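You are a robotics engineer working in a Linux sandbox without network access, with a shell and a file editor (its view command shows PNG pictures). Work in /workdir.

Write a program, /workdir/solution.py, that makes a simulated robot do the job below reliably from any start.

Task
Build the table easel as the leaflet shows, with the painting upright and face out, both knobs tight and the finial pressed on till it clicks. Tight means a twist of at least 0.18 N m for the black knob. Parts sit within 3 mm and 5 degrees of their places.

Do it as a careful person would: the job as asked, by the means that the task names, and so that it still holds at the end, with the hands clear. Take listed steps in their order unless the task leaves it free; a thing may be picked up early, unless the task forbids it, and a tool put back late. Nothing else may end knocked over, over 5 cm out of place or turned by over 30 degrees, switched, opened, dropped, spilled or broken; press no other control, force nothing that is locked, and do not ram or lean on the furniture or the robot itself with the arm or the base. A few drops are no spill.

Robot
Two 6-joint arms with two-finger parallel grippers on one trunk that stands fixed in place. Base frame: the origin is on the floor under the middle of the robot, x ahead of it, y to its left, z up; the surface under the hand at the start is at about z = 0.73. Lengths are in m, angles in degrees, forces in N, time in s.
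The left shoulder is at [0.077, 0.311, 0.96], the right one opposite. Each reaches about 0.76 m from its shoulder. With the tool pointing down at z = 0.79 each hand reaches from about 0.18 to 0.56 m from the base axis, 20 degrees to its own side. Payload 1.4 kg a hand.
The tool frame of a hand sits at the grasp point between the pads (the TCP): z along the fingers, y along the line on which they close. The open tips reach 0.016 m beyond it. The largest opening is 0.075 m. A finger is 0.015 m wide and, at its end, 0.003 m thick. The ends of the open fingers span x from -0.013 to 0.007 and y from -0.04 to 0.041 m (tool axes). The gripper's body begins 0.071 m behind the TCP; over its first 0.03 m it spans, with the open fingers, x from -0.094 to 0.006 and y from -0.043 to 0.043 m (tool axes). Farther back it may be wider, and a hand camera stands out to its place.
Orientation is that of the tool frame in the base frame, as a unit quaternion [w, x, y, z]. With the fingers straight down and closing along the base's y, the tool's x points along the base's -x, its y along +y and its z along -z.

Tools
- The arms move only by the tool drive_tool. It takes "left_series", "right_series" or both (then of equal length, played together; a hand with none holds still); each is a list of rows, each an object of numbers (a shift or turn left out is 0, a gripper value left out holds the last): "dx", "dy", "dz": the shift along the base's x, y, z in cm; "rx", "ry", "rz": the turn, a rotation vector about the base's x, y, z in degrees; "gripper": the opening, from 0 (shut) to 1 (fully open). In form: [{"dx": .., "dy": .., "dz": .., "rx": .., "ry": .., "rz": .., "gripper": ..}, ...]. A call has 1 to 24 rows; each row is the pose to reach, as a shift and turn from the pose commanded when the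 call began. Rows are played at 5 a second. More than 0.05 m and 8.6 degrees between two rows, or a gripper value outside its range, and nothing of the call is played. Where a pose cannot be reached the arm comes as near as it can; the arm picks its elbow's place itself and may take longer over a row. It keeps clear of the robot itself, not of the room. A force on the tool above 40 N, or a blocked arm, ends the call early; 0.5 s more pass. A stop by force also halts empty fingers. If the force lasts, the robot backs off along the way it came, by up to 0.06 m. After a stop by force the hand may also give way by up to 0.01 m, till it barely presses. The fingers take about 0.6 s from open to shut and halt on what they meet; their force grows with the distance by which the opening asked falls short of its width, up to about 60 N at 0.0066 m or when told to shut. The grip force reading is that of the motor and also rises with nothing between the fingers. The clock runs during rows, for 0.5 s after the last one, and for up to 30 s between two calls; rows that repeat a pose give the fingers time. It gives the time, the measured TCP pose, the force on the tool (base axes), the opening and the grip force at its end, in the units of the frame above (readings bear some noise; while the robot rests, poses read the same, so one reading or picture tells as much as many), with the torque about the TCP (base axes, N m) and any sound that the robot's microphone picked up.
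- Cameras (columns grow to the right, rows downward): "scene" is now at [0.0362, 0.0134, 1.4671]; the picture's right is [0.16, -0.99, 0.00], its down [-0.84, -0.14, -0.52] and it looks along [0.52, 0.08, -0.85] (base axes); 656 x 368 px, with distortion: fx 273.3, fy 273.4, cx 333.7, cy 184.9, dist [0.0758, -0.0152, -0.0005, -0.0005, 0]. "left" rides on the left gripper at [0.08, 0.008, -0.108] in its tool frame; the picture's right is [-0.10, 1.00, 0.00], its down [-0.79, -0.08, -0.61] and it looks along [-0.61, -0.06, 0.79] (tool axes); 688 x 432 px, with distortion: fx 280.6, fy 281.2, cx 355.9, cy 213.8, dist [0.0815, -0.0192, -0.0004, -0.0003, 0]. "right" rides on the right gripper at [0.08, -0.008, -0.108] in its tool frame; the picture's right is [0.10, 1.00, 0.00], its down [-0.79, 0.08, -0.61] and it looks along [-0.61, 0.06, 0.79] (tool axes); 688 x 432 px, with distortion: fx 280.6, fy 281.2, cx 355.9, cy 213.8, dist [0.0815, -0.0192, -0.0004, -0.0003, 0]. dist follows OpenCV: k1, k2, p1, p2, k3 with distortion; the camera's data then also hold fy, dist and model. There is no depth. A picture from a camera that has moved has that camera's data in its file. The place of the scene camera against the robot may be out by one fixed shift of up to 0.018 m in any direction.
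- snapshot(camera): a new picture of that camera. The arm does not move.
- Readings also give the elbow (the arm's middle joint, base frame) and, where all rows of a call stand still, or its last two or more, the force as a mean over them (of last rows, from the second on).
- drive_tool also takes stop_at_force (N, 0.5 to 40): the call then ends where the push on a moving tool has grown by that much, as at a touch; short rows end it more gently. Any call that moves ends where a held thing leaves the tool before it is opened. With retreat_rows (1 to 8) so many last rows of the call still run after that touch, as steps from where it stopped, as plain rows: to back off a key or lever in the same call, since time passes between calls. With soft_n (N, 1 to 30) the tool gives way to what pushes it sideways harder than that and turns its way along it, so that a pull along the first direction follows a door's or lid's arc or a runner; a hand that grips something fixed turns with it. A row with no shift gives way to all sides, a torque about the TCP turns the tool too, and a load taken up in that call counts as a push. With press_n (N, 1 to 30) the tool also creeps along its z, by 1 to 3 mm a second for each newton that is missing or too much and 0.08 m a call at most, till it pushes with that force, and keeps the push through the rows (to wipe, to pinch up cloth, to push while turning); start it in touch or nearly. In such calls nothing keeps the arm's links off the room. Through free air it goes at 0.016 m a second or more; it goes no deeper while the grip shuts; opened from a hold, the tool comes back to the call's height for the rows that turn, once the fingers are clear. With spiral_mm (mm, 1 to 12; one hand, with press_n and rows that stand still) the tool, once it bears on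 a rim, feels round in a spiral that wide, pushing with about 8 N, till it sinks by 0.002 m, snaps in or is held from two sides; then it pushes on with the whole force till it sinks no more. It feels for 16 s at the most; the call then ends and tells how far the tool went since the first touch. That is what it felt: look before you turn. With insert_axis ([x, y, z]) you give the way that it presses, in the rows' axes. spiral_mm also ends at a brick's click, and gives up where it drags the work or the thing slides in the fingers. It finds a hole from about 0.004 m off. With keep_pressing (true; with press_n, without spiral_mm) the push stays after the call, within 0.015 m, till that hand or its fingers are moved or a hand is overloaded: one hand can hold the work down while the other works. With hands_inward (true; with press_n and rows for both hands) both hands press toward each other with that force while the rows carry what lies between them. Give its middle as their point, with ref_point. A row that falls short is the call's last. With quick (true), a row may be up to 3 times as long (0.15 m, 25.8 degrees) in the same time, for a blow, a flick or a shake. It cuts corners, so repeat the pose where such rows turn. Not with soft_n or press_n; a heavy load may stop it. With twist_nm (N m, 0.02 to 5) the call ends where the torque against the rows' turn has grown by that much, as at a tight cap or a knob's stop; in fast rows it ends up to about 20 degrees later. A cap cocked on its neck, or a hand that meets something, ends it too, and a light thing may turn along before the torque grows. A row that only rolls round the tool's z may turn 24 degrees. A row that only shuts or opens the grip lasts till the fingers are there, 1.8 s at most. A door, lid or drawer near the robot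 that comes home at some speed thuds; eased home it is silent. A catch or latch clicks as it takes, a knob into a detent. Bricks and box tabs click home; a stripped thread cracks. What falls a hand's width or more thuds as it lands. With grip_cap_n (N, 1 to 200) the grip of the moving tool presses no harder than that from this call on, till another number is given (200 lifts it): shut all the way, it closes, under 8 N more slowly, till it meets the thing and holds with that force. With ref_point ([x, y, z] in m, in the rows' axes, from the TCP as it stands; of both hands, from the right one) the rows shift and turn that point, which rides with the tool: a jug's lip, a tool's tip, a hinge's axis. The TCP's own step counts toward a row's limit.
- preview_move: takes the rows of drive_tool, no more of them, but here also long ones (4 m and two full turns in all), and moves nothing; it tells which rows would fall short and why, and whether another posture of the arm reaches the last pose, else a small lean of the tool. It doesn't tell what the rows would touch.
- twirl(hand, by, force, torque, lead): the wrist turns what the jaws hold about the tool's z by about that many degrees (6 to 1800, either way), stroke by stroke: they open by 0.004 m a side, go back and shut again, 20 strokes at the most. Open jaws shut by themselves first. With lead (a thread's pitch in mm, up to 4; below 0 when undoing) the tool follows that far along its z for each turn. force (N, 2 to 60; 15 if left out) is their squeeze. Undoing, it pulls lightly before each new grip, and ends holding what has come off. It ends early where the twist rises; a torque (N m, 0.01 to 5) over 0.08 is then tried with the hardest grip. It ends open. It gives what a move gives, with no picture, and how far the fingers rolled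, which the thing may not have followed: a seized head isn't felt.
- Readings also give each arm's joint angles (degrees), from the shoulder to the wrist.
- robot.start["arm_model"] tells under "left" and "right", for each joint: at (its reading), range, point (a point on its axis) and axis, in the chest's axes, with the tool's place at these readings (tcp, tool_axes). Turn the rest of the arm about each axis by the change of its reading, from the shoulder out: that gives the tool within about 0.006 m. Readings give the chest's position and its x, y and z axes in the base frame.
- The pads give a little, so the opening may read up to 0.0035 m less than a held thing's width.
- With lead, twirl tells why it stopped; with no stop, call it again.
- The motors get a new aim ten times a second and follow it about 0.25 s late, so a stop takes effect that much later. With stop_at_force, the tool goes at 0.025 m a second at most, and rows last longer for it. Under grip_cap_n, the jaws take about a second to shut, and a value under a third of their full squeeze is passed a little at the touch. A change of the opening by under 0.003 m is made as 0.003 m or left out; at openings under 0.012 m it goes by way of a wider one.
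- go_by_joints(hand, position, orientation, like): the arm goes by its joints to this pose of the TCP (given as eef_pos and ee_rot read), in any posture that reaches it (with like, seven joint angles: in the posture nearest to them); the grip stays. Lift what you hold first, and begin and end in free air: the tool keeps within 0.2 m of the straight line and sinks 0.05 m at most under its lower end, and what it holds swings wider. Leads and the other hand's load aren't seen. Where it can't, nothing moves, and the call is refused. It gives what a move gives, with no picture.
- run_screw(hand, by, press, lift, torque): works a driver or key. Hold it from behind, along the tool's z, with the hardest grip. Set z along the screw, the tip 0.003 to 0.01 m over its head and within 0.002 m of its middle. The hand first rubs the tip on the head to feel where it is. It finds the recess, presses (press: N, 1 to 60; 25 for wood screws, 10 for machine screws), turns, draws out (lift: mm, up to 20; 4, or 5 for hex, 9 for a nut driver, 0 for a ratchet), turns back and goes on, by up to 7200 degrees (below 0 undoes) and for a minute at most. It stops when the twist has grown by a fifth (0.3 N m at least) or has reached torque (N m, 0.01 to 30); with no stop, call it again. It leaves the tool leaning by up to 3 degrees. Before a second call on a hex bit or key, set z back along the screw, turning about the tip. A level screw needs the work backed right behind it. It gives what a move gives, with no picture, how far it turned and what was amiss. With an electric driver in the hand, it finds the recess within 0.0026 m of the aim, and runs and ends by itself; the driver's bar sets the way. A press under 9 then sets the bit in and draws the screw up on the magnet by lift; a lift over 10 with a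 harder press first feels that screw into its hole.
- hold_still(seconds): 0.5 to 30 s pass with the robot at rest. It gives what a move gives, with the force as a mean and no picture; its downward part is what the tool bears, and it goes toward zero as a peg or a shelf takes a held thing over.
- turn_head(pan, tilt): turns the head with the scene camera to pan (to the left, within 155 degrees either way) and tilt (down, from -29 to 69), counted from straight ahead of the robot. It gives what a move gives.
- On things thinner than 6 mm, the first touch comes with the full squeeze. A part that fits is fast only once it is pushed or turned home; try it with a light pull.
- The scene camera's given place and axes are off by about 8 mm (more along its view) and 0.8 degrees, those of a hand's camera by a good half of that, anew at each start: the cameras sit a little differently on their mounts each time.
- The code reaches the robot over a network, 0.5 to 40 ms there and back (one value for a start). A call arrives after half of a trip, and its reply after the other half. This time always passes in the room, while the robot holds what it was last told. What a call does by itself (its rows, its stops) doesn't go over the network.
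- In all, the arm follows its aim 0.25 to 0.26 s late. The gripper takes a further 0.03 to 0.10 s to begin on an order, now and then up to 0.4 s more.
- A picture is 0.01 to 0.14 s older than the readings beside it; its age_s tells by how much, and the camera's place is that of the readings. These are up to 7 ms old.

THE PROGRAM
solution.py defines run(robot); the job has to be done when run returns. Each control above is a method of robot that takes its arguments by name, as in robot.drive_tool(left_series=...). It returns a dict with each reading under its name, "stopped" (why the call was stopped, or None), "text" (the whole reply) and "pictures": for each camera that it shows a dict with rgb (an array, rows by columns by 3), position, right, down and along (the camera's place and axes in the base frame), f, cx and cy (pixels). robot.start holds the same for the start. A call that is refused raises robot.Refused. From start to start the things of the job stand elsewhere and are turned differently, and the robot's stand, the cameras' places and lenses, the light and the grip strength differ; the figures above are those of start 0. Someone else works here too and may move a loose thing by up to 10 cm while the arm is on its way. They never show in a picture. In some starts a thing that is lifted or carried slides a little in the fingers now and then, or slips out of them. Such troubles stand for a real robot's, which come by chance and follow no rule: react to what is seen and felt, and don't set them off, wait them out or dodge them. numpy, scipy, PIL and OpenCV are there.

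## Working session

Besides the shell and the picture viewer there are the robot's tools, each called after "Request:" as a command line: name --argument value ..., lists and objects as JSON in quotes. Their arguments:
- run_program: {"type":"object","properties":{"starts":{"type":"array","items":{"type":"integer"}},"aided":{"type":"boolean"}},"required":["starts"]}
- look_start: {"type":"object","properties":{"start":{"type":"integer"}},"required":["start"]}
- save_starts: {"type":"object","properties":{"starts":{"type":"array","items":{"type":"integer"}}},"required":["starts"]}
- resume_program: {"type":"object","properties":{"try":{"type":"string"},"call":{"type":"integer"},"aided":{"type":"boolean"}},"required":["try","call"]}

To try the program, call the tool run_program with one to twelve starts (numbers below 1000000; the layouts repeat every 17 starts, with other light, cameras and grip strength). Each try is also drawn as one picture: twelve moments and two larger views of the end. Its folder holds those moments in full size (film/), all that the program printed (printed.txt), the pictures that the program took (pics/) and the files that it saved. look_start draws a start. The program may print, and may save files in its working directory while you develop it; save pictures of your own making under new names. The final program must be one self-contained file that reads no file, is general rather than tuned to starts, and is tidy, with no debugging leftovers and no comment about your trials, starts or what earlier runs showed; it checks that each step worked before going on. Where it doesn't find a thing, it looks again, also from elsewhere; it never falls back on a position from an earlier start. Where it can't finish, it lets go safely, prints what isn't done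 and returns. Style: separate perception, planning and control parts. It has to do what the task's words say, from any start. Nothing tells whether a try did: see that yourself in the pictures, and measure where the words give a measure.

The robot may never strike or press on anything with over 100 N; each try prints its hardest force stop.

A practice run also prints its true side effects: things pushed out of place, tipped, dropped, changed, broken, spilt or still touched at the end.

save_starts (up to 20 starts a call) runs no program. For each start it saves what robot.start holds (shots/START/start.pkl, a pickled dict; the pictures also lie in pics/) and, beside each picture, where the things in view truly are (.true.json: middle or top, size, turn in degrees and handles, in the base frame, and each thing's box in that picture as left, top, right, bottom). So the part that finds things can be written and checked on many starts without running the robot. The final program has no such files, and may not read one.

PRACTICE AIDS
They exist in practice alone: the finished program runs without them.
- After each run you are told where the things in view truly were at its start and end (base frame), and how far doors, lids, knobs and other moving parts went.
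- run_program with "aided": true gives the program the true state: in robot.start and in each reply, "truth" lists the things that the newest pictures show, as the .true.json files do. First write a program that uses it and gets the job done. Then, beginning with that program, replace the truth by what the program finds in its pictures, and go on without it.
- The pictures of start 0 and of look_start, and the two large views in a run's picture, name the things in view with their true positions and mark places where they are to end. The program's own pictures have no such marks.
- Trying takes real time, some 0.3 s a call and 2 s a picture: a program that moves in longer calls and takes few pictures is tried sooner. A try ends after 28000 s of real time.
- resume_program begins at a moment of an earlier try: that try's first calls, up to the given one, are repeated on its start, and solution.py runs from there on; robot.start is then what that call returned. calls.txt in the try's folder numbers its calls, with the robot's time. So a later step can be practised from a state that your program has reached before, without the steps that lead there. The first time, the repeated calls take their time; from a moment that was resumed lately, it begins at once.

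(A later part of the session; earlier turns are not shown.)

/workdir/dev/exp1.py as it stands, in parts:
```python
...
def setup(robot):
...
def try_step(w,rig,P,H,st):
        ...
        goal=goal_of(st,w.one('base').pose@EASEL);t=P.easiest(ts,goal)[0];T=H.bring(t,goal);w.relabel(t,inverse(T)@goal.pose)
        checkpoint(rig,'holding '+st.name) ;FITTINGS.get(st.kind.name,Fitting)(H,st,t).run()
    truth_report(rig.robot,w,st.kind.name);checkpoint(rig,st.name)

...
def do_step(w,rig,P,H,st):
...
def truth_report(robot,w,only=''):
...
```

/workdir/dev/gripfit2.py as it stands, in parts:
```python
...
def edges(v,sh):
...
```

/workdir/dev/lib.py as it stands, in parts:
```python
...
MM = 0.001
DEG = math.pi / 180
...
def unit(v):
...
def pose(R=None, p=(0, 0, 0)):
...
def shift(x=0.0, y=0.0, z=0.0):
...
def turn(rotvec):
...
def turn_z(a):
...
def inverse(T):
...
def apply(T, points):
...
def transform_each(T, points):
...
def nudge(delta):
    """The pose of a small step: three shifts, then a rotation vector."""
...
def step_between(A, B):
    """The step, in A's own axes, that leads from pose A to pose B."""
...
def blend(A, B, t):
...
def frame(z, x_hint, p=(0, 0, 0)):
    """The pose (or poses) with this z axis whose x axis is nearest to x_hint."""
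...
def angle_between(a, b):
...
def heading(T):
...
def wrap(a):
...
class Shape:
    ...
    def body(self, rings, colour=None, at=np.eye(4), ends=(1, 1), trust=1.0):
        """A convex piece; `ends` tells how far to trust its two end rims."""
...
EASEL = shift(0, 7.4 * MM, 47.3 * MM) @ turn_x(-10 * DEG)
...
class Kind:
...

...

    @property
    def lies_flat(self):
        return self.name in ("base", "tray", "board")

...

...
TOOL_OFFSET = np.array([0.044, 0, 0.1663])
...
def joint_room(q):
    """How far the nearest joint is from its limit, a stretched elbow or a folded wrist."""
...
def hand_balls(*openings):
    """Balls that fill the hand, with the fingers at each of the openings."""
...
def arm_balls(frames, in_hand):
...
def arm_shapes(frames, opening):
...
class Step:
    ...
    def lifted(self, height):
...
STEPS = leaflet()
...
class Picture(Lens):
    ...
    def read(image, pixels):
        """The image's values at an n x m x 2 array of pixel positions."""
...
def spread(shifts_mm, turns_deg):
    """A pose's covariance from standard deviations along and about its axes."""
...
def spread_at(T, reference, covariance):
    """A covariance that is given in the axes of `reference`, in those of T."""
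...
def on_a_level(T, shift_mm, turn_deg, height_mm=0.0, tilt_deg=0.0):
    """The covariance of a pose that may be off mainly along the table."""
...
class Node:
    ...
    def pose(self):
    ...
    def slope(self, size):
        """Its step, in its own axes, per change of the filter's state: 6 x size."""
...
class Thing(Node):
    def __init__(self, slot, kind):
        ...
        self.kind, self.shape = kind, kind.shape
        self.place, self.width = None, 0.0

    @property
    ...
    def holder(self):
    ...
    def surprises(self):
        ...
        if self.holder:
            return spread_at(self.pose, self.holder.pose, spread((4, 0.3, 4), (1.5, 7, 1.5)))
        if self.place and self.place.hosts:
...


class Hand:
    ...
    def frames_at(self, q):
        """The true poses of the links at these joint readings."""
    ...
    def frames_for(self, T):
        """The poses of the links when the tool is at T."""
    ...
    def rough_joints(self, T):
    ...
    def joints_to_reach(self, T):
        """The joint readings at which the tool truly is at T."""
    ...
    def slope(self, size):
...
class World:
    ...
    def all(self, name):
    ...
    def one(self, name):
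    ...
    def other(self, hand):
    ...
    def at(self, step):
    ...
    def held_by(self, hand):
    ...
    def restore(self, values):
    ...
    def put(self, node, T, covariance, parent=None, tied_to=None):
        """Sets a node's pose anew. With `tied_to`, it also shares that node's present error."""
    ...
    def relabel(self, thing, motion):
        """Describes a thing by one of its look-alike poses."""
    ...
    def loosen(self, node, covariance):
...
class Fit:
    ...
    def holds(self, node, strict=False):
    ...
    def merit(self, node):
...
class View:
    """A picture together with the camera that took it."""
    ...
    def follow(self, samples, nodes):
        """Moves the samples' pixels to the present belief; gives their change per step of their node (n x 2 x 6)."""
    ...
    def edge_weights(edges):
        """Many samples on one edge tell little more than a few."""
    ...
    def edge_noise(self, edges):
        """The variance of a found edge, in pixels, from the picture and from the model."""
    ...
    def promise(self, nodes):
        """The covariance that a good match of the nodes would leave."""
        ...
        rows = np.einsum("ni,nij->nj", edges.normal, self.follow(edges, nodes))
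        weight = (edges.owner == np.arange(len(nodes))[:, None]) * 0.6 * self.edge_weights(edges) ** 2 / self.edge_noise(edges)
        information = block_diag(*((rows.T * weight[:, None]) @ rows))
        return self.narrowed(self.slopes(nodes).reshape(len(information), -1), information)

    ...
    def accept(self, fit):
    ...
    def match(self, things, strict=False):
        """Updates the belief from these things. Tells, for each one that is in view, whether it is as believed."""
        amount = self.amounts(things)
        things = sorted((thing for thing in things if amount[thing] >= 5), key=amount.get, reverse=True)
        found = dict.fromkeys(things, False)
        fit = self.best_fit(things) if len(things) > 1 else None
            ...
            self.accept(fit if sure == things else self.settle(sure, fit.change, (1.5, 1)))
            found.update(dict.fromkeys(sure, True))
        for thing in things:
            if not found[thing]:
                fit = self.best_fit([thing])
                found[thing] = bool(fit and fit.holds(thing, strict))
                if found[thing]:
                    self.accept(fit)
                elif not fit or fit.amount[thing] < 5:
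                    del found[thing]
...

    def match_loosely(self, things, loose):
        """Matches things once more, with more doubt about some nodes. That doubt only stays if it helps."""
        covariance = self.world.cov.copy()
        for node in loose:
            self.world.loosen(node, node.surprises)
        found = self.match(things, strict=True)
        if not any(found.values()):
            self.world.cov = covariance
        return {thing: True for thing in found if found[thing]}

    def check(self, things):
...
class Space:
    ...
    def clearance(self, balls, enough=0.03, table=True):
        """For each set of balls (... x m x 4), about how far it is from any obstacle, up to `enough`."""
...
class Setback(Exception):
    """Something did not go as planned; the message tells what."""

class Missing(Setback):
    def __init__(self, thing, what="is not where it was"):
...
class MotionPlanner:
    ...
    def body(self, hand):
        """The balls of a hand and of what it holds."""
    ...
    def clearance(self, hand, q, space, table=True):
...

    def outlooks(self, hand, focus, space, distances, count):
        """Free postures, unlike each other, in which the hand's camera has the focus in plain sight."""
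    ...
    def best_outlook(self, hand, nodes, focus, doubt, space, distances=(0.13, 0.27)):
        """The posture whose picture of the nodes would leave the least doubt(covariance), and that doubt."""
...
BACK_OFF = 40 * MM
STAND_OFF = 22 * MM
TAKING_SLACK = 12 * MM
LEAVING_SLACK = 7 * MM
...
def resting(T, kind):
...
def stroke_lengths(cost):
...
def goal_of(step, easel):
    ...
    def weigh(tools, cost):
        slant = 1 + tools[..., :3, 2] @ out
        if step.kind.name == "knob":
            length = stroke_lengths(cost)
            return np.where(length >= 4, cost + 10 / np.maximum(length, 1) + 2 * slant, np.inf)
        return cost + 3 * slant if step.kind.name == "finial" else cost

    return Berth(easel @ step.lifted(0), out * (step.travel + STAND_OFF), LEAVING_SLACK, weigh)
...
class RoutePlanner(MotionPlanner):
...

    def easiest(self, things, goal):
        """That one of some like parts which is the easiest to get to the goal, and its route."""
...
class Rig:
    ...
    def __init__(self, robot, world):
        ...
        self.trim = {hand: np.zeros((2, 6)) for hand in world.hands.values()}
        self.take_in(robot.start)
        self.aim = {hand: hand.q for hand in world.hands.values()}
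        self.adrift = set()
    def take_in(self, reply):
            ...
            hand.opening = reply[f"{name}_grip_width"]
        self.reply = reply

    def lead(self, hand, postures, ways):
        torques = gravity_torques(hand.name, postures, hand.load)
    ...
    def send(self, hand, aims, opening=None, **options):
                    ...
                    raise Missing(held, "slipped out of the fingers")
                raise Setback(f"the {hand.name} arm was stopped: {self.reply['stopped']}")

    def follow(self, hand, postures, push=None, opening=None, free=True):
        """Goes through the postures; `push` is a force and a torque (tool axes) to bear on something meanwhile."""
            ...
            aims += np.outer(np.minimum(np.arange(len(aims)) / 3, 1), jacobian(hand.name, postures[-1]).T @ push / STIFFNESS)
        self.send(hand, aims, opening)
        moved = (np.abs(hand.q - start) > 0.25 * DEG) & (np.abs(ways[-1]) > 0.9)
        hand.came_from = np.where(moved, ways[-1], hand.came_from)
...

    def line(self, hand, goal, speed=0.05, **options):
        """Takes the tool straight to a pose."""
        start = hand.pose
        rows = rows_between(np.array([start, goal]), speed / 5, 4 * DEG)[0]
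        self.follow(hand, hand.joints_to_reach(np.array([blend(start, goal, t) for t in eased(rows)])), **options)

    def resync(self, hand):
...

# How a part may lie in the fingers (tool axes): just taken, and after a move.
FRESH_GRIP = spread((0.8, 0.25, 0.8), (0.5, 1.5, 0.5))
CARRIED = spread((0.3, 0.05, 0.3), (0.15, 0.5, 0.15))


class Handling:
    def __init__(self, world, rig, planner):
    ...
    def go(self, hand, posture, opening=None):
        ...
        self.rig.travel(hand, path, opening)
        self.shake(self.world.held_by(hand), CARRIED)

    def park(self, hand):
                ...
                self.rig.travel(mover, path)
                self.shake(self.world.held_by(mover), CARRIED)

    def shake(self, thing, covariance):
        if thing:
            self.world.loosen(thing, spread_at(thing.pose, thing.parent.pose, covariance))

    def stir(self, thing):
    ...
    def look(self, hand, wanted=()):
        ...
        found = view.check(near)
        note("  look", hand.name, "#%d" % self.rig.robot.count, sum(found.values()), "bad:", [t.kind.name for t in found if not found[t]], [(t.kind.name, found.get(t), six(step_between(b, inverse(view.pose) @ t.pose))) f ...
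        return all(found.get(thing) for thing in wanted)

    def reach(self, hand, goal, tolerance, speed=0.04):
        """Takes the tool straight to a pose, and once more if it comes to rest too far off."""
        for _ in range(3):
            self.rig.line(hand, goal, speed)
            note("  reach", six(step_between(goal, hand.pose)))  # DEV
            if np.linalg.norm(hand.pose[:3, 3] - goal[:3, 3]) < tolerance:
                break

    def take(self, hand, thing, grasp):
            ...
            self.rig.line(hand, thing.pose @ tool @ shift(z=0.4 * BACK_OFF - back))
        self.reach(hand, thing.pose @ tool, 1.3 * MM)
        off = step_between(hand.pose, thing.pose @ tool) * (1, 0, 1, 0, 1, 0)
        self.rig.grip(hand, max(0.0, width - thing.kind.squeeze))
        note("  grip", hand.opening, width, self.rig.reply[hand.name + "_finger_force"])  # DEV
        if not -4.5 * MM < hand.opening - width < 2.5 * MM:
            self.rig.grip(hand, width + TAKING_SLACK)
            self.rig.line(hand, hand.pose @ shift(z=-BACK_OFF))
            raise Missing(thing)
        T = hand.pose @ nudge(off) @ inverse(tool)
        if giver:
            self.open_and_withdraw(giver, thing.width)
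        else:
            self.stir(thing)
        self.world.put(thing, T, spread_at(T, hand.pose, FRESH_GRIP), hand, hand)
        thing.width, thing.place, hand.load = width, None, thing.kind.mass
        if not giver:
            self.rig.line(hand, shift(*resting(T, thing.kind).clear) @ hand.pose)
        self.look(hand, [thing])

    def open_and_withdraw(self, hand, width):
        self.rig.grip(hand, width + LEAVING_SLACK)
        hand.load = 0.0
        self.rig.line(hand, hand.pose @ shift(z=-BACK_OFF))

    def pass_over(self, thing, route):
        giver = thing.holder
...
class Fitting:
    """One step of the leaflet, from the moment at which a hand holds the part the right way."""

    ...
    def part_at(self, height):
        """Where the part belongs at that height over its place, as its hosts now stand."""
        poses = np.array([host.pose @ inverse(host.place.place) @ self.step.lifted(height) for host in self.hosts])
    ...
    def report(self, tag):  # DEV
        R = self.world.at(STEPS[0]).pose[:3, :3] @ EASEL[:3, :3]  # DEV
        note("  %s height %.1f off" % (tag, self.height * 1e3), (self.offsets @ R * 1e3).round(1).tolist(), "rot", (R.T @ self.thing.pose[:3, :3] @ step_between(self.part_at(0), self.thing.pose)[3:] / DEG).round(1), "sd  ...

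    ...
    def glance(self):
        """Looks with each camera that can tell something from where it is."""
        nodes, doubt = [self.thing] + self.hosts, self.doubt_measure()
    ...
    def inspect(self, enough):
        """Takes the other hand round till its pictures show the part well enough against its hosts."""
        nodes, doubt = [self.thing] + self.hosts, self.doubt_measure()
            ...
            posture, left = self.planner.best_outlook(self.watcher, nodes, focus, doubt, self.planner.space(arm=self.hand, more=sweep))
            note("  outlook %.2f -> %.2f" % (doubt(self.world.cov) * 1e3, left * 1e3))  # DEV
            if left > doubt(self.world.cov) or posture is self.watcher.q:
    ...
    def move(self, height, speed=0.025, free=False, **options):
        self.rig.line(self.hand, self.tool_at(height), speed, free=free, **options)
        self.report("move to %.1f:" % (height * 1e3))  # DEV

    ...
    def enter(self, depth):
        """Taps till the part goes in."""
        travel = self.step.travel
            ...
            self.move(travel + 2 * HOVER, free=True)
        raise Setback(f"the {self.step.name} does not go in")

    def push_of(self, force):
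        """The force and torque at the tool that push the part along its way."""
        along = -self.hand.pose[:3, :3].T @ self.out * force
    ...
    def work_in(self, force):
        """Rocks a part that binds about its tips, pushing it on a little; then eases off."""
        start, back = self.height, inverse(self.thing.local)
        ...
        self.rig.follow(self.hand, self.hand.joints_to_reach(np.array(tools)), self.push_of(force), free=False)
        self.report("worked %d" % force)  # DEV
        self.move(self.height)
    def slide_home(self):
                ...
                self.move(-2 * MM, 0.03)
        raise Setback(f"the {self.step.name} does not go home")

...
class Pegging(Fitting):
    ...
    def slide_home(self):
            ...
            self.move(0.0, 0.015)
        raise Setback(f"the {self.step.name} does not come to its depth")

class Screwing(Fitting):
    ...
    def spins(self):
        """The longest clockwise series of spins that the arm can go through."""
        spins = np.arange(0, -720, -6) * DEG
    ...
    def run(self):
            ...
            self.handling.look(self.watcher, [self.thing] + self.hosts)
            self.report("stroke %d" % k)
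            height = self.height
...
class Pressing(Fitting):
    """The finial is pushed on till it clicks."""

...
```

```bash
cd /workdir/dev && cp -r src src_019 && python - <<'E'
import re
def sub(f,a,b,n=1):
    s=open('src/'+f).read();assert s.count(a)>=1,(f,a);s=s.replace(a,b) if n==0 else s.replace(a,b,n);open('src/'+f,'w').write(s)
# --- belief: round parts pivot easily
sub('f1_world.py','''        self.place, self.width = None, 0.0
''','''        self.place, self.width, self.fast = None, 0.0, False
''')
sub('f1_world.py','''            return spread_at(self.pose, self.holder.pose, spread((4, 0.3, 4), (1.5, 7, 1.5)))''','''            return self.slipping(4, 7)''')
sub('f1_world.py','''    @property
    def surprises(self):
        """The covariance of a slip''','''    def slipping(self, shift_mm, turn_deg):
        """The covariance of a slip in the fingers; round parts pivot between the pads more easily."""
        pivot = turn_deg * (2.2 if self.kind.is_round else 1)
        return spread_at(self.pose, self.holder.pose, spread(np.multiply((1, 0.2, 1), shift_mm), (turn_deg / 3, pivot, turn_deg / 3)))

    @property
    def surprises(self):
        """The covariance of a slip''')
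# --- view: merits, second pass
sub('f2_view.py','''        weight = (edges.owner == np.arange(len(nodes))[:, None]) * 0.6 * self.edge_weights(edges) ** 2 / self.edge_noise(edges)
''','''        weight = (edges.owner == np.arange(len(nodes))[:, None]) * self.edge_weights(edges)
        weight = 0.6 * weight ** 2 / self.edge_noise(edges) * (weight.sum(1, keepdims=True) > 6.5)
''')
sub('f2_view.py','''        """Updates the belief from these things. Tells, for each one that is in view, whether it is as believed."""''','''        """Updates the belief from these things. Gives the merit of each one in view: 0 if it is not as believed."""''')
sub('f2_view.py','found = dict.fromkeys(things, False)','found = dict.fromkeys(things, 0.0)')
sub('f2_view.py','found.update(dict.fromkeys(sure, True))','found.update({thing: fit.merit(thing) for thing in sure})')
sub('f2_view.py','''                found[thing] = bool(fit and fit.holds(thing, strict))
                if found[thing]:
                    self.accept(fit)
''','''                if fit and fit.holds(thing, strict):
                    found[thing] = fit.merit(thing)
                    self.accept(fit)
''')
sub('f2_view.py','''    def match_loosely(self, things, loose):
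        """Matches things once more, with more doubt about some nodes. That doubt only stays if it helps."""
        covariance = self.world.cov.copy()
        for node in loose:
            self.world.loosen(node, node.surprises)
        found = self.match(things, strict=True)
        if not any(found.values()):
            self.world.cov = covariance
        return {thing: True for thing in found if found[thing]}
''','''    def match_loosely(self, things, loose, to_beat=0.0):
        """Matches things once more, with more doubt about some nodes. That doubt only stays if it helps."""
        values, covariance = self.world.values(), self.world.cov.copy()
        for node in loose:
            self.world.loosen(node, node.surprises)
        found = {thing: merit for thing, merit in self.match(things, strict=True).items() if merit > to_beat}
        if not found:
            self.world.restore(values)
            self.world.cov = covariance
        return found
''')
sub('f2_view.py','''            if not found[thing]:
                found.update(self.match_loosely([thing], [thing]))
''','''            if found[thing] < (0.8 if thing.holder else 0.6):
                found.update(self.match_loosely([thing], [thing], found[thing] + 0.05))
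''')
# --- planning
sub('j_routes.py','''        slant = 1 + tools[..., :3, 2] @ out
        if step.kind.name == "knob":
            length = stroke_lengths(cost)
            return np.where(length >= 4, cost + 10 / np.maximum(length, 1) + 2 * slant, np.inf)
        return cost + 3 * slant if step.kind.name == "finial" else cost
''','''        slant = 1 + tools[..., :3, :3] @ unit(TOOL_OFFSET) @ out
        if step.kind.name == "knob":
            length = stroke_lengths(cost)
            return np.where(length >= 4, cost + 10 / np.maximum(length, 1) + slant, np.inf)
        return cost + 3 * slant if step.kind.name in ("peg", "finial") else cost
''')
sub('i_motion.py','''class Missing(Setback):''','''class Stopped(Setback):
    """The robot has ended a call early."""


class Missing(Setback):''')
sub('i_motion.py','''    def outlooks(self''','''    def way_out(self, hand, length):
        """The pose to which an open hand best draws back from what it has let go."""
        tool, space = hand.pose, self.space(arm=self.world.other(hand))
        x, _, z = tool[:3, :3].T
        ways = unit([-z, -z + 0.5 * x, -z - 0.5 * x, -z + 0.6 * Z, -z + 2 * Z, Z])
        tools = np.array([[shift(*way * length * t) @ tool for t in (0.2, 0.4, 0.7, 1)] for way in ways])
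        postures = hand.rough_joints(tools)
        good = np.flatnonzero(joint_room(postures).min(1) > min(0, joint_room(hand.q)) - 2 * DEG)
        if not len(good):
            return tool
        gaps = space.clearance(arm_balls(hand.frames_for(tools[good]), self.body(hand)), 0.01)
        return tools[good[np.argmax(gaps.min(1) + 0.2 * gaps.mean(1) + 1.5 * MM * (good == 0))], -1]

    def outlooks(self''')
# --- rig
sub('k_rig.py','raise Setback(f"the {hand.name} arm was stopped','raise Stopped(f"the {hand.name} arm was stopped')
sub('k_rig.py','def follow(self, hand, postures, push=None, opening=None, free=True):','def follow(self, hand, postures, push=None, free=True, **options):')
sub('k_rig.py','self.send(hand, aims, opening)\n        moved','self.send(hand, aims, **options)\n        moved')
sub('k_rig.py','''    def line(self, hand, goal, speed=0.05, **options):
        """Takes the tool straight to a pose."""
        start = hand.pose
        rows = rows_between(np.array([start, goal]), speed / 5, 4 * DEG)[0]
        self.follow(hand, hand.joints_to_reach(np.array([blend(start, goal, t) for t in eased(rows)])), **options)
''','''    def line(self, hand, goal, speed=0.05, via=(), **options):
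        """Takes the tool straight to a pose, maybe by way of others."""
        corners, tools = [hand.pose, *via, goal], []
        for a, b, rows in zip(corners, corners[1:], rows_between(np.array(corners), speed / 5, 4 * DEG)):
            tools += [blend(a, b, t) for t in eased(rows)]
        self.follow(hand, hand.joints_to_reach(np.array(tools)), **options)
''')
sub('k_rig.py','''        self.reply = reply
''','''        self.reply = reply
        self.clicks += "click" in reply["text"].lower()
''')
sub('k_rig.py','''        self.take_in(robot.start)
''','''        self.clicks = 0
        self.take_in(robot.start)
''')
# --- skills
sub('l_skills.py','''# How a part may lie in the fingers (tool axes): just taken, and after a move.
FRESH_GRIP = spread((0.8, 0.25, 0.8), (0.5, 1.5, 0.5))
CARRIED = spread((0.3, 0.05, 0.3), (0.15, 0.5, 0.15))


''','')
sub('l_skills.py','self.shake(self.world.held_by(hand), CARRIED)','self.shake(hand)')
sub('l_skills.py','self.shake(self.world.held_by(mover), CARRIED)','self.shake(mover)')
sub('l_skills.py','''    def shake(self, thing, covariance):
        if thing:
            self.world.loosen(thing, spread_at(thing.pose, thing.parent.pose, covariance))
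''','''    def shake(self, hand, shift_mm=0.3, turn_deg=0.5):
        """What a hand holds may have shifted a little in its fingers."""
        thing = self.world.held_by(hand)
        if thing:
            self.world.loosen(thing, thing.slipping(shift_mm, turn_deg))

    def hold(self, hand, thing, T):
        self.world.put(thing, T, np.zeros((6, 6)), hand, hand)
        self.shake(hand, 0.9, 1.6)
        thing.place, thing.fast, hand.load = None, False, thing.kind.mass
''')
sub('l_skills.py','''        self.world.put(thing, T, spread_at(T, hand.pose, FRESH_GRIP), hand, hand)
        thing.width, thing.place, hand.load = width, None, thing.kind.mass
''','''        self.hold(hand, thing, T)
        thing.width = width
''')
sub('l_skills.py','''    def reach(self, hand, goal, tolerance, speed=0.04):
        """Takes the tool straight to a pose, and once more if it comes to rest too far off."""
        for _ in range(3):
            self.rig.line(hand, goal, speed)
            note("  reach", six(step_between(goal, hand.pose)))  # DEV
            if np.linalg.norm(hand.pose[:3, 3] - goal[:3, 3]) < tolerance:
                break
''','''    def reach(self, hand, goal):
        """Takes the tool along its own axis to a pose; backs off and comes again if it lands too far off."""
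        aim = goal
        for tolerance in (1.5 * MM, 2 * MM, 2.5 * MM, math.inf):
            self.rig.line(hand, aim, 0.04)
            miss = step_between(goal, hand.pose)[:3]
            note("  reach", six(step_between(goal, hand.pose)))  # DEV
            if np.linalg.norm(miss * (1, 0.6, 1)) < tolerance:
                break
            aim = aim @ shift(*np.clip(-0.4 * miss, -MM, MM))
            self.rig.line(hand, goal @ shift(z=-16 * MM))
''')
sub('l_skills.py','self.reach(hand, thing.pose @ tool, 1.3 * MM)','self.reach(hand, thing.pose @ tool)')
sub('l_skills.py','''        hand.load = 0.0
        self.rig.line(hand, hand.pose @ shift(z=-BACK_OFF))

    def pass_over''','''        hand.load = 0.0
        self.rig.line(hand, self.planner.way_out(hand, BACK_OFF))

    def pass_over''')
sub('l_skills.py','''        if giver:
            self.open_and_withdraw(giver, thing.width)
        else:
            self.stir(thing)
        self.hold(hand, thing, T)
        thing.width = width
        if not giver:
            self.rig.line(hand, shift(*resting(T, thing.kind).clear) @ hand.pose)
''','''        self.stir(thing)
        self.hold(hand, thing, T)
        held_before, thing.width = thing.width, width
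        if giver:
            self.open_and_withdraw(giver, held_before)
        else:
            self.rig.line(hand, shift(*resting(T, thing.kind).clear) @ hand.pose)
''')
sub('l_skills.py','sum(found.values()), "bad:"','len(found), "bad:"')
sub('l_skills.py','(t.kind.name, found.get(t), six','(t.kind.name, found.get(t) and round(float(found[t]), 2), six')
E
cat > src/m_fitting.py <<'E'
# ======================================================================
# Control, part 3: fitting a held part into its place
# ======================================================================

HOVER = 6 * MM


class Fitting:
    """One step of the leaflet, from the moment at which a hand holds the part the right way."""

    tap = 0.0

    def __init__(self, handling, step, thing, hand=None):
        self.handling, self.world, self.rig, self.planner = handling, handling.world, handling.rig, handling.planner
        self.step, self.thing, self.hand = step, thing, hand or thing.holder
        self.watcher = self.world.other(self.hand)
        self.base = self.world.one("base")
        self.hosts = [self.world.at(host) for host in step.hosts]
        self.marks = step.tips

    @property
    def grasp(self):
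        return inverse(self.thing.local)

    def part_at(self, height):
        """Where the part belongs at that height over its place, as its hosts now stand."""
        poses = np.array([host.pose @ inverse(host.place.place) @ self.step.lifted(height) for host in self.hosts])
        if len(poses) == 1:
            return poses[0]
        ends = transform_each(poses, self.step.tips)
        return frame(poses[:, :3, 2].sum(0), ends[1] - ends[0], ends.mean(0)) @ shift(*-self.step.tips.mean(0))

    def tool_at(self, height, spin=0.0):
        return self.part_at(height) @ turn_z(spin) @ self.grasp

    @property
    def out(self):
        return unit(self.part_at(1.0)[:3, 3] - self.part_at(0.0)[:3, 3])

    @property
    def height(self):
        return np.max((apply(self.thing.pose, self.step.tips) - apply(self.part_at(0), self.step.tips)) @ self.out)

    @property
    def offsets(self):
        """How far each mark on the part is beside its way."""
        off = apply(self.thing.pose, self.marks) - apply(self.part_at(self.height), self.marks)
        return off - np.outer(off @ self.out, self.out)

    def report(self, tag):  # DEV
        R = self.world.at(STEPS[0]).pose[:3, :3] @ EASEL[:3, :3]  # DEV
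        note("  %s height %.1f off" % (tag, self.height * 1e3), (self.offsets @ R * 1e3).round(1).tolist(), "rot", (R.T @ self.thing.pose[:3, :3] @ step_between(self.part_at(0), self.thing.pose)[3:] / DEG).round(1), "sd %.2f" % (self.doubt_measure()(self.world.cov) * 1e3), "F", self.rig.reply[self.hand.name + "_wrist_force"], "base", (self.base.pose[:2, 3] * 1e3).round(), round(heading(self.base.pose) / DEG))  # DEV

    def doubt_measure(self):
        """A function that tells from a covariance how well the marks are known against the hosts."""
        slopes = np.concatenate([
            self.world.slope(self.thing, host, frame(self.out, (0.6, 0.7, 0.4), mark))[:3] * [[1], [1], [0.5]]
            for host, mark in zip(itertools.cycle(self.hosts), apply(self.thing.pose, self.marks))])
        return lambda covariance: math.sqrt(np.trace(slopes @ covariance @ slopes.T) / len(self.marks))

    def glance(self):
        """Looks with each camera that can tell something from where it is."""
        nodes, doubt = [self.thing] + self.hosts, self.doubt_measure()
        for hand in (self.hand, self.watcher):
            if doubt(View(self.world, hand.lens, hand.camera).promise(nodes)) < 0.85 * doubt(self.world.cov):
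                self.handling.look(hand, nodes)
        self.report("seen")  # DEV

    def sweep(self):
        """Some poses that the working hand goes through."""
        return [self.tool_at(0) @ shift(z=-BACK_OFF), self.tool_at(0), self.tool_at(self.step.travel / 2)]

    def inspect(self, enough):
        """Takes the other hand round till its pictures show the part well enough against its hosts."""
        nodes, doubt = [self.thing] + self.hosts, self.doubt_measure()
        sweep = [pair for frames in self.hand.frames_for(np.array(self.sweep())) if np.all(np.isfinite(frames))
                 for pair in arm_shapes(frames, self.hand.opening)]
        for _ in range(3):
            if doubt(self.world.cov) < enough:
                break
            focus = apply(self.thing.pose, self.marks).mean(0)
            posture, left = self.planner.best_outlook(self.watcher, nodes, focus, doubt, self.planner.space(arm=self.hand, more=sweep))
            note("  outlook %.2f -> %.2f" % (doubt(self.world.cov) * 1e3, left * 1e3))  # DEV
            if left > doubt(self.world.cov) or posture is self.watcher.q:
                break
            self.handling.go(self.watcher, posture)
            self.handling.look(self.watcher, nodes)
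            self.report("seen")  # DEV

    def push_of(self, force):
        """The force and torque at the tool that push the part along its way."""
        along = -self.hand.pose[:3, :3].T @ self.out * force
        return np.r_[along, np.cross(apply(inverse(self.grasp), self.step.tips).mean(0), along)]

    def move(self, height, speed=0.025, force=0.0, free=False):
        """Leads the part along its way. A slanted wrist gives way to one side under a push, unless it is told the force."""
        astray = not free and np.linalg.norm(self.offsets, axis=1).max() > 1.5 * MM and self.height < self.step.travel
        self.rig.line(self.hand, self.tool_at(height), speed, [self.tool_at(self.height + 0.5 * MM)] * int(astray),
                      push=self.push_of(force), free=free)
        self.report("move to %.1f:" % (height * 1e3))  # DEV

    def review(self, enough=math.inf):
        """Looks again after a touch: the part may sit otherwise in the fingers, and the base may have shifted."""
        self.handling.shake(self.hand, 0.45, 0.7)
        self.world.loosen(self.base, on_a_level(self.base.pose, 0.3, 0.2))
        self.glance()
        self.inspect(enough)

    def approach(self):
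        travel = self.step.travel
        self.handling.go(self.hand, self.hand.joints_to_reach(self.tool_at(travel + STAND_OFF)))
        self.move(travel + 2 * HOVER, free=True)
        self.glance()
        self.inspect(0.45 * MM)

    def enter(self, depth):
        """Taps till the part goes in."""
        travel = self.step.travel
        for _ in range(10):
            self.move(travel + HOVER, free=True)
            for deeper in (0, 5 * MM, 10 * MM):
                self.move(travel - depth - deeper, force=self.tap)
                self.review()
                if self.height < travel - 0.6 * depth:
                    return
                self.inspect(0.6 * MM)
                if self.height > travel - 0.8 * MM or np.abs(self.offsets).max() > 2.5 * MM:
                    break
            self.move(travel + 2 * HOVER, free=True)
        raise Setback(f"the {self.step.name} does not go in")

    def work_in(self, force):
        """Rocks a part that binds about its tips, pushing it on a little; then eases off."""
        start = self.height
        pivot = frame(self.step.out, (0.6, 0.7, 0.4), apply(self.step.lifted(0), self.step.tips).mean(0))
        pivot = inverse(self.step.lifted(0)) @ pivot
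        lean = min(2.5 * DEG, 2.5 * MM / np.linalg.norm(self.grasp[:3, 3] - pivot[:3, 3]))
        tools = [self.part_at(start - 3 * MM * t) @ pivot @ turn(lean * math.sin(math.pi * t) * (X * math.cos(a) + Y * math.sin(a)))
                 @ inverse(pivot) @ self.grasp for t, a in zip(np.linspace(0, 1, 20), np.arange(20) * 50 * DEG)]
        self.rig.follow(self.hand, self.hand.joints_to_reach(np.array(tools)), self.push_of(force), free=False)
        self.report("worked %d" % force)  # DEV
        self.move(self.height)

    def slide_home(self):
        self.move(-2 * MM, 0.05)
        for force in (3, 5, 5, 8, 8, 12, 12, 16, 16, 0):
            self.review(1.0 * MM)
            if self.height < 1.2 * MM:
                return
            before = self.height
            self.work_in(force)
            if before - self.height > 2 * MM and self.height > 3 * MM:
                self.move(-2 * MM, 0.03)
        raise Setback(f"the {self.step.name} does not go home")

    def leave_at(self, height, covariance):
        """From now on the part counts as a piece of the easel."""
        T = self.part_at(height) @ inverse(self.step.lifted(0)) @ self.step.place
        self.world.put(self.thing, T, covariance, self.base, self.base)
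        self.thing.place = self.step

    def let_go(self, height=0.0):
        self.leave_at(height, spread(1.5, 0.7))
        self.handling.open_and_withdraw(self.hand, self.thing.width)
        for hand in (self.hand, self.watcher):
            self.handling.look(hand, [self.thing])
        note("  placed", six(step_between(self.base.pose @ EASEL @ self.step.place, self.thing.pose)))  # DEV

    def run(self):
        self.approach()
        self.enter(min(7 * MM, self.step.travel))
        self.slide_home()
        self.let_go()


class Pegging(Fitting):
    """A peg has no stop, so it is slid to its depth by eye. It pivots between the pads easily, and then it binds."""

    tap = 0.5

    def __init__(self, *arguments):
        super().__init__(*arguments)
        self.marks = np.r_[self.step.tips, -0.7 * self.step.tips]

    def regrip(self):
        """Lets the peg find its own line in the hole, and takes it anew."""
        grasp = self.grasp
        self.leave_at(self.height, spread((0.8, 0.8, 1.0), 2.5))
        self.rig.grip(self.hand, self.thing.width + LEAVING_SLACK)
        self.glance()
        self.inspect(0.7 * MM)
        self.rig.line(self.hand, self.part_at(self.height) @ grasp, 0.02, free=False)
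        self.handling.close_on(self.hand, self.thing, grasp, self.thing.width)
        self.report("regripped")  # DEV

    def slide_home(self):
        stalls = 0
        for _ in range(14):
            before = self.height
            way = np.clip(-before, -10 * MM, 4 * MM)
            self.move(before + way, 0.015, force=-np.clip(way / (6 * MM), -1.0, 1.0))
            self.review(0.8 * MM)
            if abs(self.height) < 1.0 * MM:
                return
            stalls = stalls + 1 if (self.height - before) / way < 0.35 else 0
            if stalls >= 2 and self.height < self.step.travel - 7 * MM:
                self.regrip()
                stalls = 0
        raise Setback(f"the {self.step.name} does not come to its depth")


class Pressing(Fitting):
    """The finial is pushed on till it clicks."""

    def run(self):
        clicks = self.rig.clicks
        self.approach()
        self.enter(4 * MM)
        for force in (3, 7, 11, 15, 19, 23, 27, 30):
            self.move(self.height - 1.5 * MM, 0.001, force)
            note(self.rig.reply["text"][-300:]) if self.rig.clicks > clicks else None  # DEV
            self.move(self.height)
            self.review()
            truth_report(self.rig.robot, self.world, "finial")  # DEV
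            if self.rig.clicks > clicks:
                self.let_go()
                self.thing.fast = True
                return
        raise Setback("the finial does not click")


# ======================================================================
# Control, part 4: screwing the knobs on
# ======================================================================

THREAD_PITCH = 1.0 * MM
SPIN_STEP = 7.5 * DEG


class Turning(Fitting):
    """Strokes about a stud's axis, along which the tool need not lie."""

    def spins(self):
        """The longest clockwise series of spins that the arm can go through."""
        spins = -np.arange(96) * SPIN_STEP
        postures = self.hand.joints_to_reach(np.array([self.tool_at(self.step.travel / 2, spin) for spin in spins]))
        good = joint_room(postures) > 7 * DEG
        balls = arm_balls(self.hand.frames_at(postures[good]), hand_balls(self.thing.width + TAKING_SLACK))
        good[good] = self.planner.space(without=self.thing).clearance(balls) > 3 * MM
        runs = [list(run) for is_good, run in itertools.groupby(range(len(spins)), good.item) if is_good]
        if max(map(len, runs), default=0) < 5:
            raise Setback(f"the {self.hand.name} hand has no room to turn the {self.step.name}")
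        return spins[max(runs, key=len)[:26]]

    def sweep(self):
        return [self.tool_at(self.step.travel / 2, spin) for spin in self.spins()[::-3]] + super().sweep()

    def stroke(self, start, end, height, per_row=SPIN_STEP, **options):
        tools = [self.tool_at(height, start + t * (end - start)) for t in eased(abs(end - start) / per_row)]
        self.rig.follow(self.hand, self.hand.joints_to_reach(np.array(tools)), free=False, **options)
        note("  stroke %d" % ((end - start) / DEG), six(step_between(self.part_at(height) @ turn_z(end), self.hand.pose @ inverse(self.grasp))), "T %.2f" % self.torque, self.hand.opening)  # DEV

    @property
    def torque(self):
        """How hard the knob holds against the hand, with the arm's own friction."""
        return np.dot(self.rig.reply[f"{self.hand.name}_torque"], self.out)


class Threading(Turning):
    """Sets a knob on its stud and gives it a first stroke, so that it stays there."""

    def run(self):
        self.world.relabel(self.thing, turn_z(-self.spins()[0]))
        self.approach()
        travel, end = self.step.travel, self.spins()[-1] - self.spins()[0]
        for _ in range(6):
            self.move(travel + HOVER, free=True)
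            self.move(travel - 4 * MM, force=0.5)
            self.review(0.5 * MM)
            if np.abs(self.offsets).max() < 2.5 * MM:
                self.stroke(0, end, travel - 3.5 * MM, 6 * DEG, push=self.push_of(1.0))
                self.review(0.5 * MM)
                if self.height < travel - 1.1 * MM and np.abs(self.offsets).max() < 1.5 * MM:
                    return self.let_go(self.height)
                self.stroke(end, 0, travel - 2 * MM)
            self.move(travel + 2 * HOVER, free=True)
        raise Setback(f"the {self.step.name} does not take the thread")


class Tightening(Turning):
    """Turns a knob that sits on its stud till it is tight."""

    def __init__(self, handling, step, thing):
        hand, self.chosen = handling.planner.best_turner(thing)
        super().__init__(handling, step, thing, hand)

    @property
    def grasp(self):
        return self.chosen

    @property
    def spin(self):
        return heading(inverse(self.part_at(0)) @ self.hand.pose @ inverse(self.grasp))

    def turn_on(self, start, end, per_row):
        """One stroke with the knob gripped. Tells whether it met the stop, and by how much the torque then stood."""
        try:
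            self.stroke(start, end, self.height - 0.5 * MM, per_row, opening=0.0, twist_nm=0.3)
        except Stopped as stop:
            note("  ", stop, "T %.2f" % self.torque, self.rig.reply["text"][:200])  # DEV
            return True
        if abs(self.hand.opening - self.thing.width) > 4 * MM:
            raise Setback(f"the fingers slid off the {self.step.name}")
        self.thing.local = self.thing.local @ shift(z=THREAD_PITCH * (end - start) / (2 * math.pi))
        self.world.loosen(self.thing, spread((0.2, 0.2, 0.15), 0.2))
        return self.torque > 0.45

    def is_tight(self):
        """Turns on a little, slowly: the knob must hold against that far harder than the arm's friction does."""
        torques = []
        for _ in range(3):
            self.stroke(self.spin, self.spin - 4 * DEG, self.height, 1.5 * DEG)
            torques.append(self.torque)
            if max(torques) > 0.48:
                return True
        return False

    def run(self):
        spins, open_wide = self.spins(), self.thing.width + TAKING_SLACK
        entries = np.array([self.tool_at(self.height, spin) @ shift(z=-BACK_OFF) for spin in spins])
        entry = np.argmax(joint_room(self.hand.rough_joints(entries)))
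        note("spins", spins[[0, -1]] / DEG, self.hand.name, "tilt", angle_between(self.grasp[:3, 2], -Z) / DEG, self.grasp[:3, 3] * 1e3)  # DEV
        self.handling.park(self.watcher)
        self.handling.go(self.hand, self.hand.joints_to_reach(entries[entry]), open_wide)
        self.glance()
        self.rig.line(self.hand, self.tool_at(self.height, spins[entry]))
        for count in range(int(8 * 2 * math.pi / (spins[0] - spins[-1]))):
            self.stroke(spins[0] + wrap(self.spin - spins[len(spins) // 2]) + spins[len(spins) // 2] - spins[0], spins[0], self.height, opening=open_wide)
            if count % 3 == 0:
                self.review()
                truth_report(self.rig.robot, self.world, "knob")  # DEV
            if self.turn_on(spins[0], spins[-1], SPIN_STEP if self.height > 1.2 * MM else 4.5 * DEG) and self.is_tight():
                self.handling.open_and_withdraw(self.hand, self.thing.width + 5 * MM)
                self.world.loosen(self.base, self.base.surprises)
                self.review()
                self.thing.fast = True
                return
        raise Setback(f"the {self.step.name} does not come tight")


FITTINGS = {"peg": Pegging, "knob": Threading, "finial": Pressing}
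E
python - <<'E'
def sub(f,a,b,n=1):
    s=open(f).read();assert s.count(a)>=1,(f,a);open(f,'w').write(s.replace(a,b,n))
sub('src/l_skills.py','''        off = step_between(hand.pose, thing.pose @ tool) * (1, 0, 1, 0, 1, 0)
        self.rig.grip(hand, max(0.0, width - thing.kind.squeeze))
        note("  grip", hand.opening, width, self.rig.reply[hand.name + "_finger_force"])  # DEV
        if not -4.5 * MM < hand.opening - width < 2.5 * MM:
            self.rig.grip(hand, width + TAKING_SLACK)
            self.rig.line(hand, hand.pose @ shift(z=-BACK_OFF))
            raise Missing(thing)
        T = hand.pose @ nudge(off) @ inverse(tool)
        self.stir(thing)
        self.hold(hand, thing, T)
        held_before, thing.width = thing.width, width
        if giver:
            self.open_and_withdraw(giver, held_before)
        else:
            self.rig.line(hand, shift(*resting(T, thing.kind).clear) @ hand.pose)
''','''        held_before = thing.width
        self.close_on(hand, thing, tool, width)
        if giver:
            self.open_and_withdraw(giver, held_before)
        else:
            self.stir(thing)
            self.rig.line(hand, shift(*resting(thing.pose, thing.kind).clear) @ hand.pose)
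''')
sub('src/l_skills.py','''    def hold(self, hand, thing, T):
        self.world.put(thing, T, np.zeros((6, 6)), hand, hand)
        self.shake(hand, 0.9, 1.6)
        thing.place, thing.fast, hand.load = None, False, thing.kind.mass
''','''    def close_on(self, hand, thing, tool, width):
        """Grips a part that lies between the fingers, which centre it and square it up."""
        off = step_between(hand.pose, thing.pose @ tool) * (1, 0, 1, 0, 1, 0)
        self.rig.grip(hand, max(0.0, width - thing.kind.squeeze))
        note("  grip", hand.opening, width, self.rig.reply[hand.name + "_finger_force"])  # DEV
        if not -4.5 * MM < hand.opening - width < 2.5 * MM:
            self.open_and_withdraw(hand, width + 5 * MM)
            raise Missing(thing)
        self.world.put(thing, hand.pose @ nudge(off) @ inverse(tool), np.zeros((6, 6)), hand, hand)
        self.shake(hand, 0.9, 1.6)
        thing.place, thing.width, thing.fast, hand.load = None, width, False, thing.kind.mass
''')
sub('src/j_routes.py','''    def easiest(self''','''    def best_turner(self, knob):
        """The hand that can best turn a knob on its stud, and the tool's pose in the knob's axes."""
        goal = goal_of(knob.place, self.world.one("base").pose @ EASEL)
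        hand, grasps = min(self.finishers(knob.kind, goal, self.space(without=knob)).items(),
                           key=lambda pair: pair[1].cost.min(initial=np.inf))
        if not len(grasps):
            raise Setback(f"no hand can turn the {knob.place.name}")
        return hand, grasps.tool[0]

    def easiest(self''')
sub('src/m_fitting.py','''self.stroke(spins[0] + wrap(self.spin - spins[len(spins) // 2]) + spins[len(spins) // 2] - spins[0], spins[0], self.height, opening=open_wide)''','''self.stroke(spins.mean() + wrap(self.spin - spins.mean()), spins[0], self.height, opening=open_wide)''')
sub('src/m_fitting.py','''        """One stroke with the knob gripped. Tells whether it met the stop, and by how much the torque then stood."""''','''        """One stroke with the knob gripped; tells whether it met with resistance."""''')
sub('exp1.py','''.run()
''','''.run()
        if st.kind.name=='knob': checkpoint(rig,'threaded');Tightening(H,st,t).run()
''')
sub('exp1.py',"        checkpoint(rig,'holding '+st.name) ;","        t.width;checkpoint(rig,'holding '+st.name) ;")
E
cat > r3.py <<'E'
def run(robot):
    try:
        robot,w,rig,P,H=setup(robot)
        for st in [STEPS[k] for k in (0,1,14,2,4)]:
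            if not w.at(st): do_step(w,rig,P,H,st)
    except Exception: traceback.print_exc(file=__import__('sys').stdout)
    save_trace()
E
python build.py exp1.py r3.py && python -c "
from lib import *
print([s.name for s in STEPS])"
```

```text
2631 lines
['base', 'mast', 'left upright', 'right upright', 'left peg', 'right peg', 'ledge', 'painting', 'holder', 'rail', 'left collar', 'right collar', 'left knob', 'right knob', 'finial']
```

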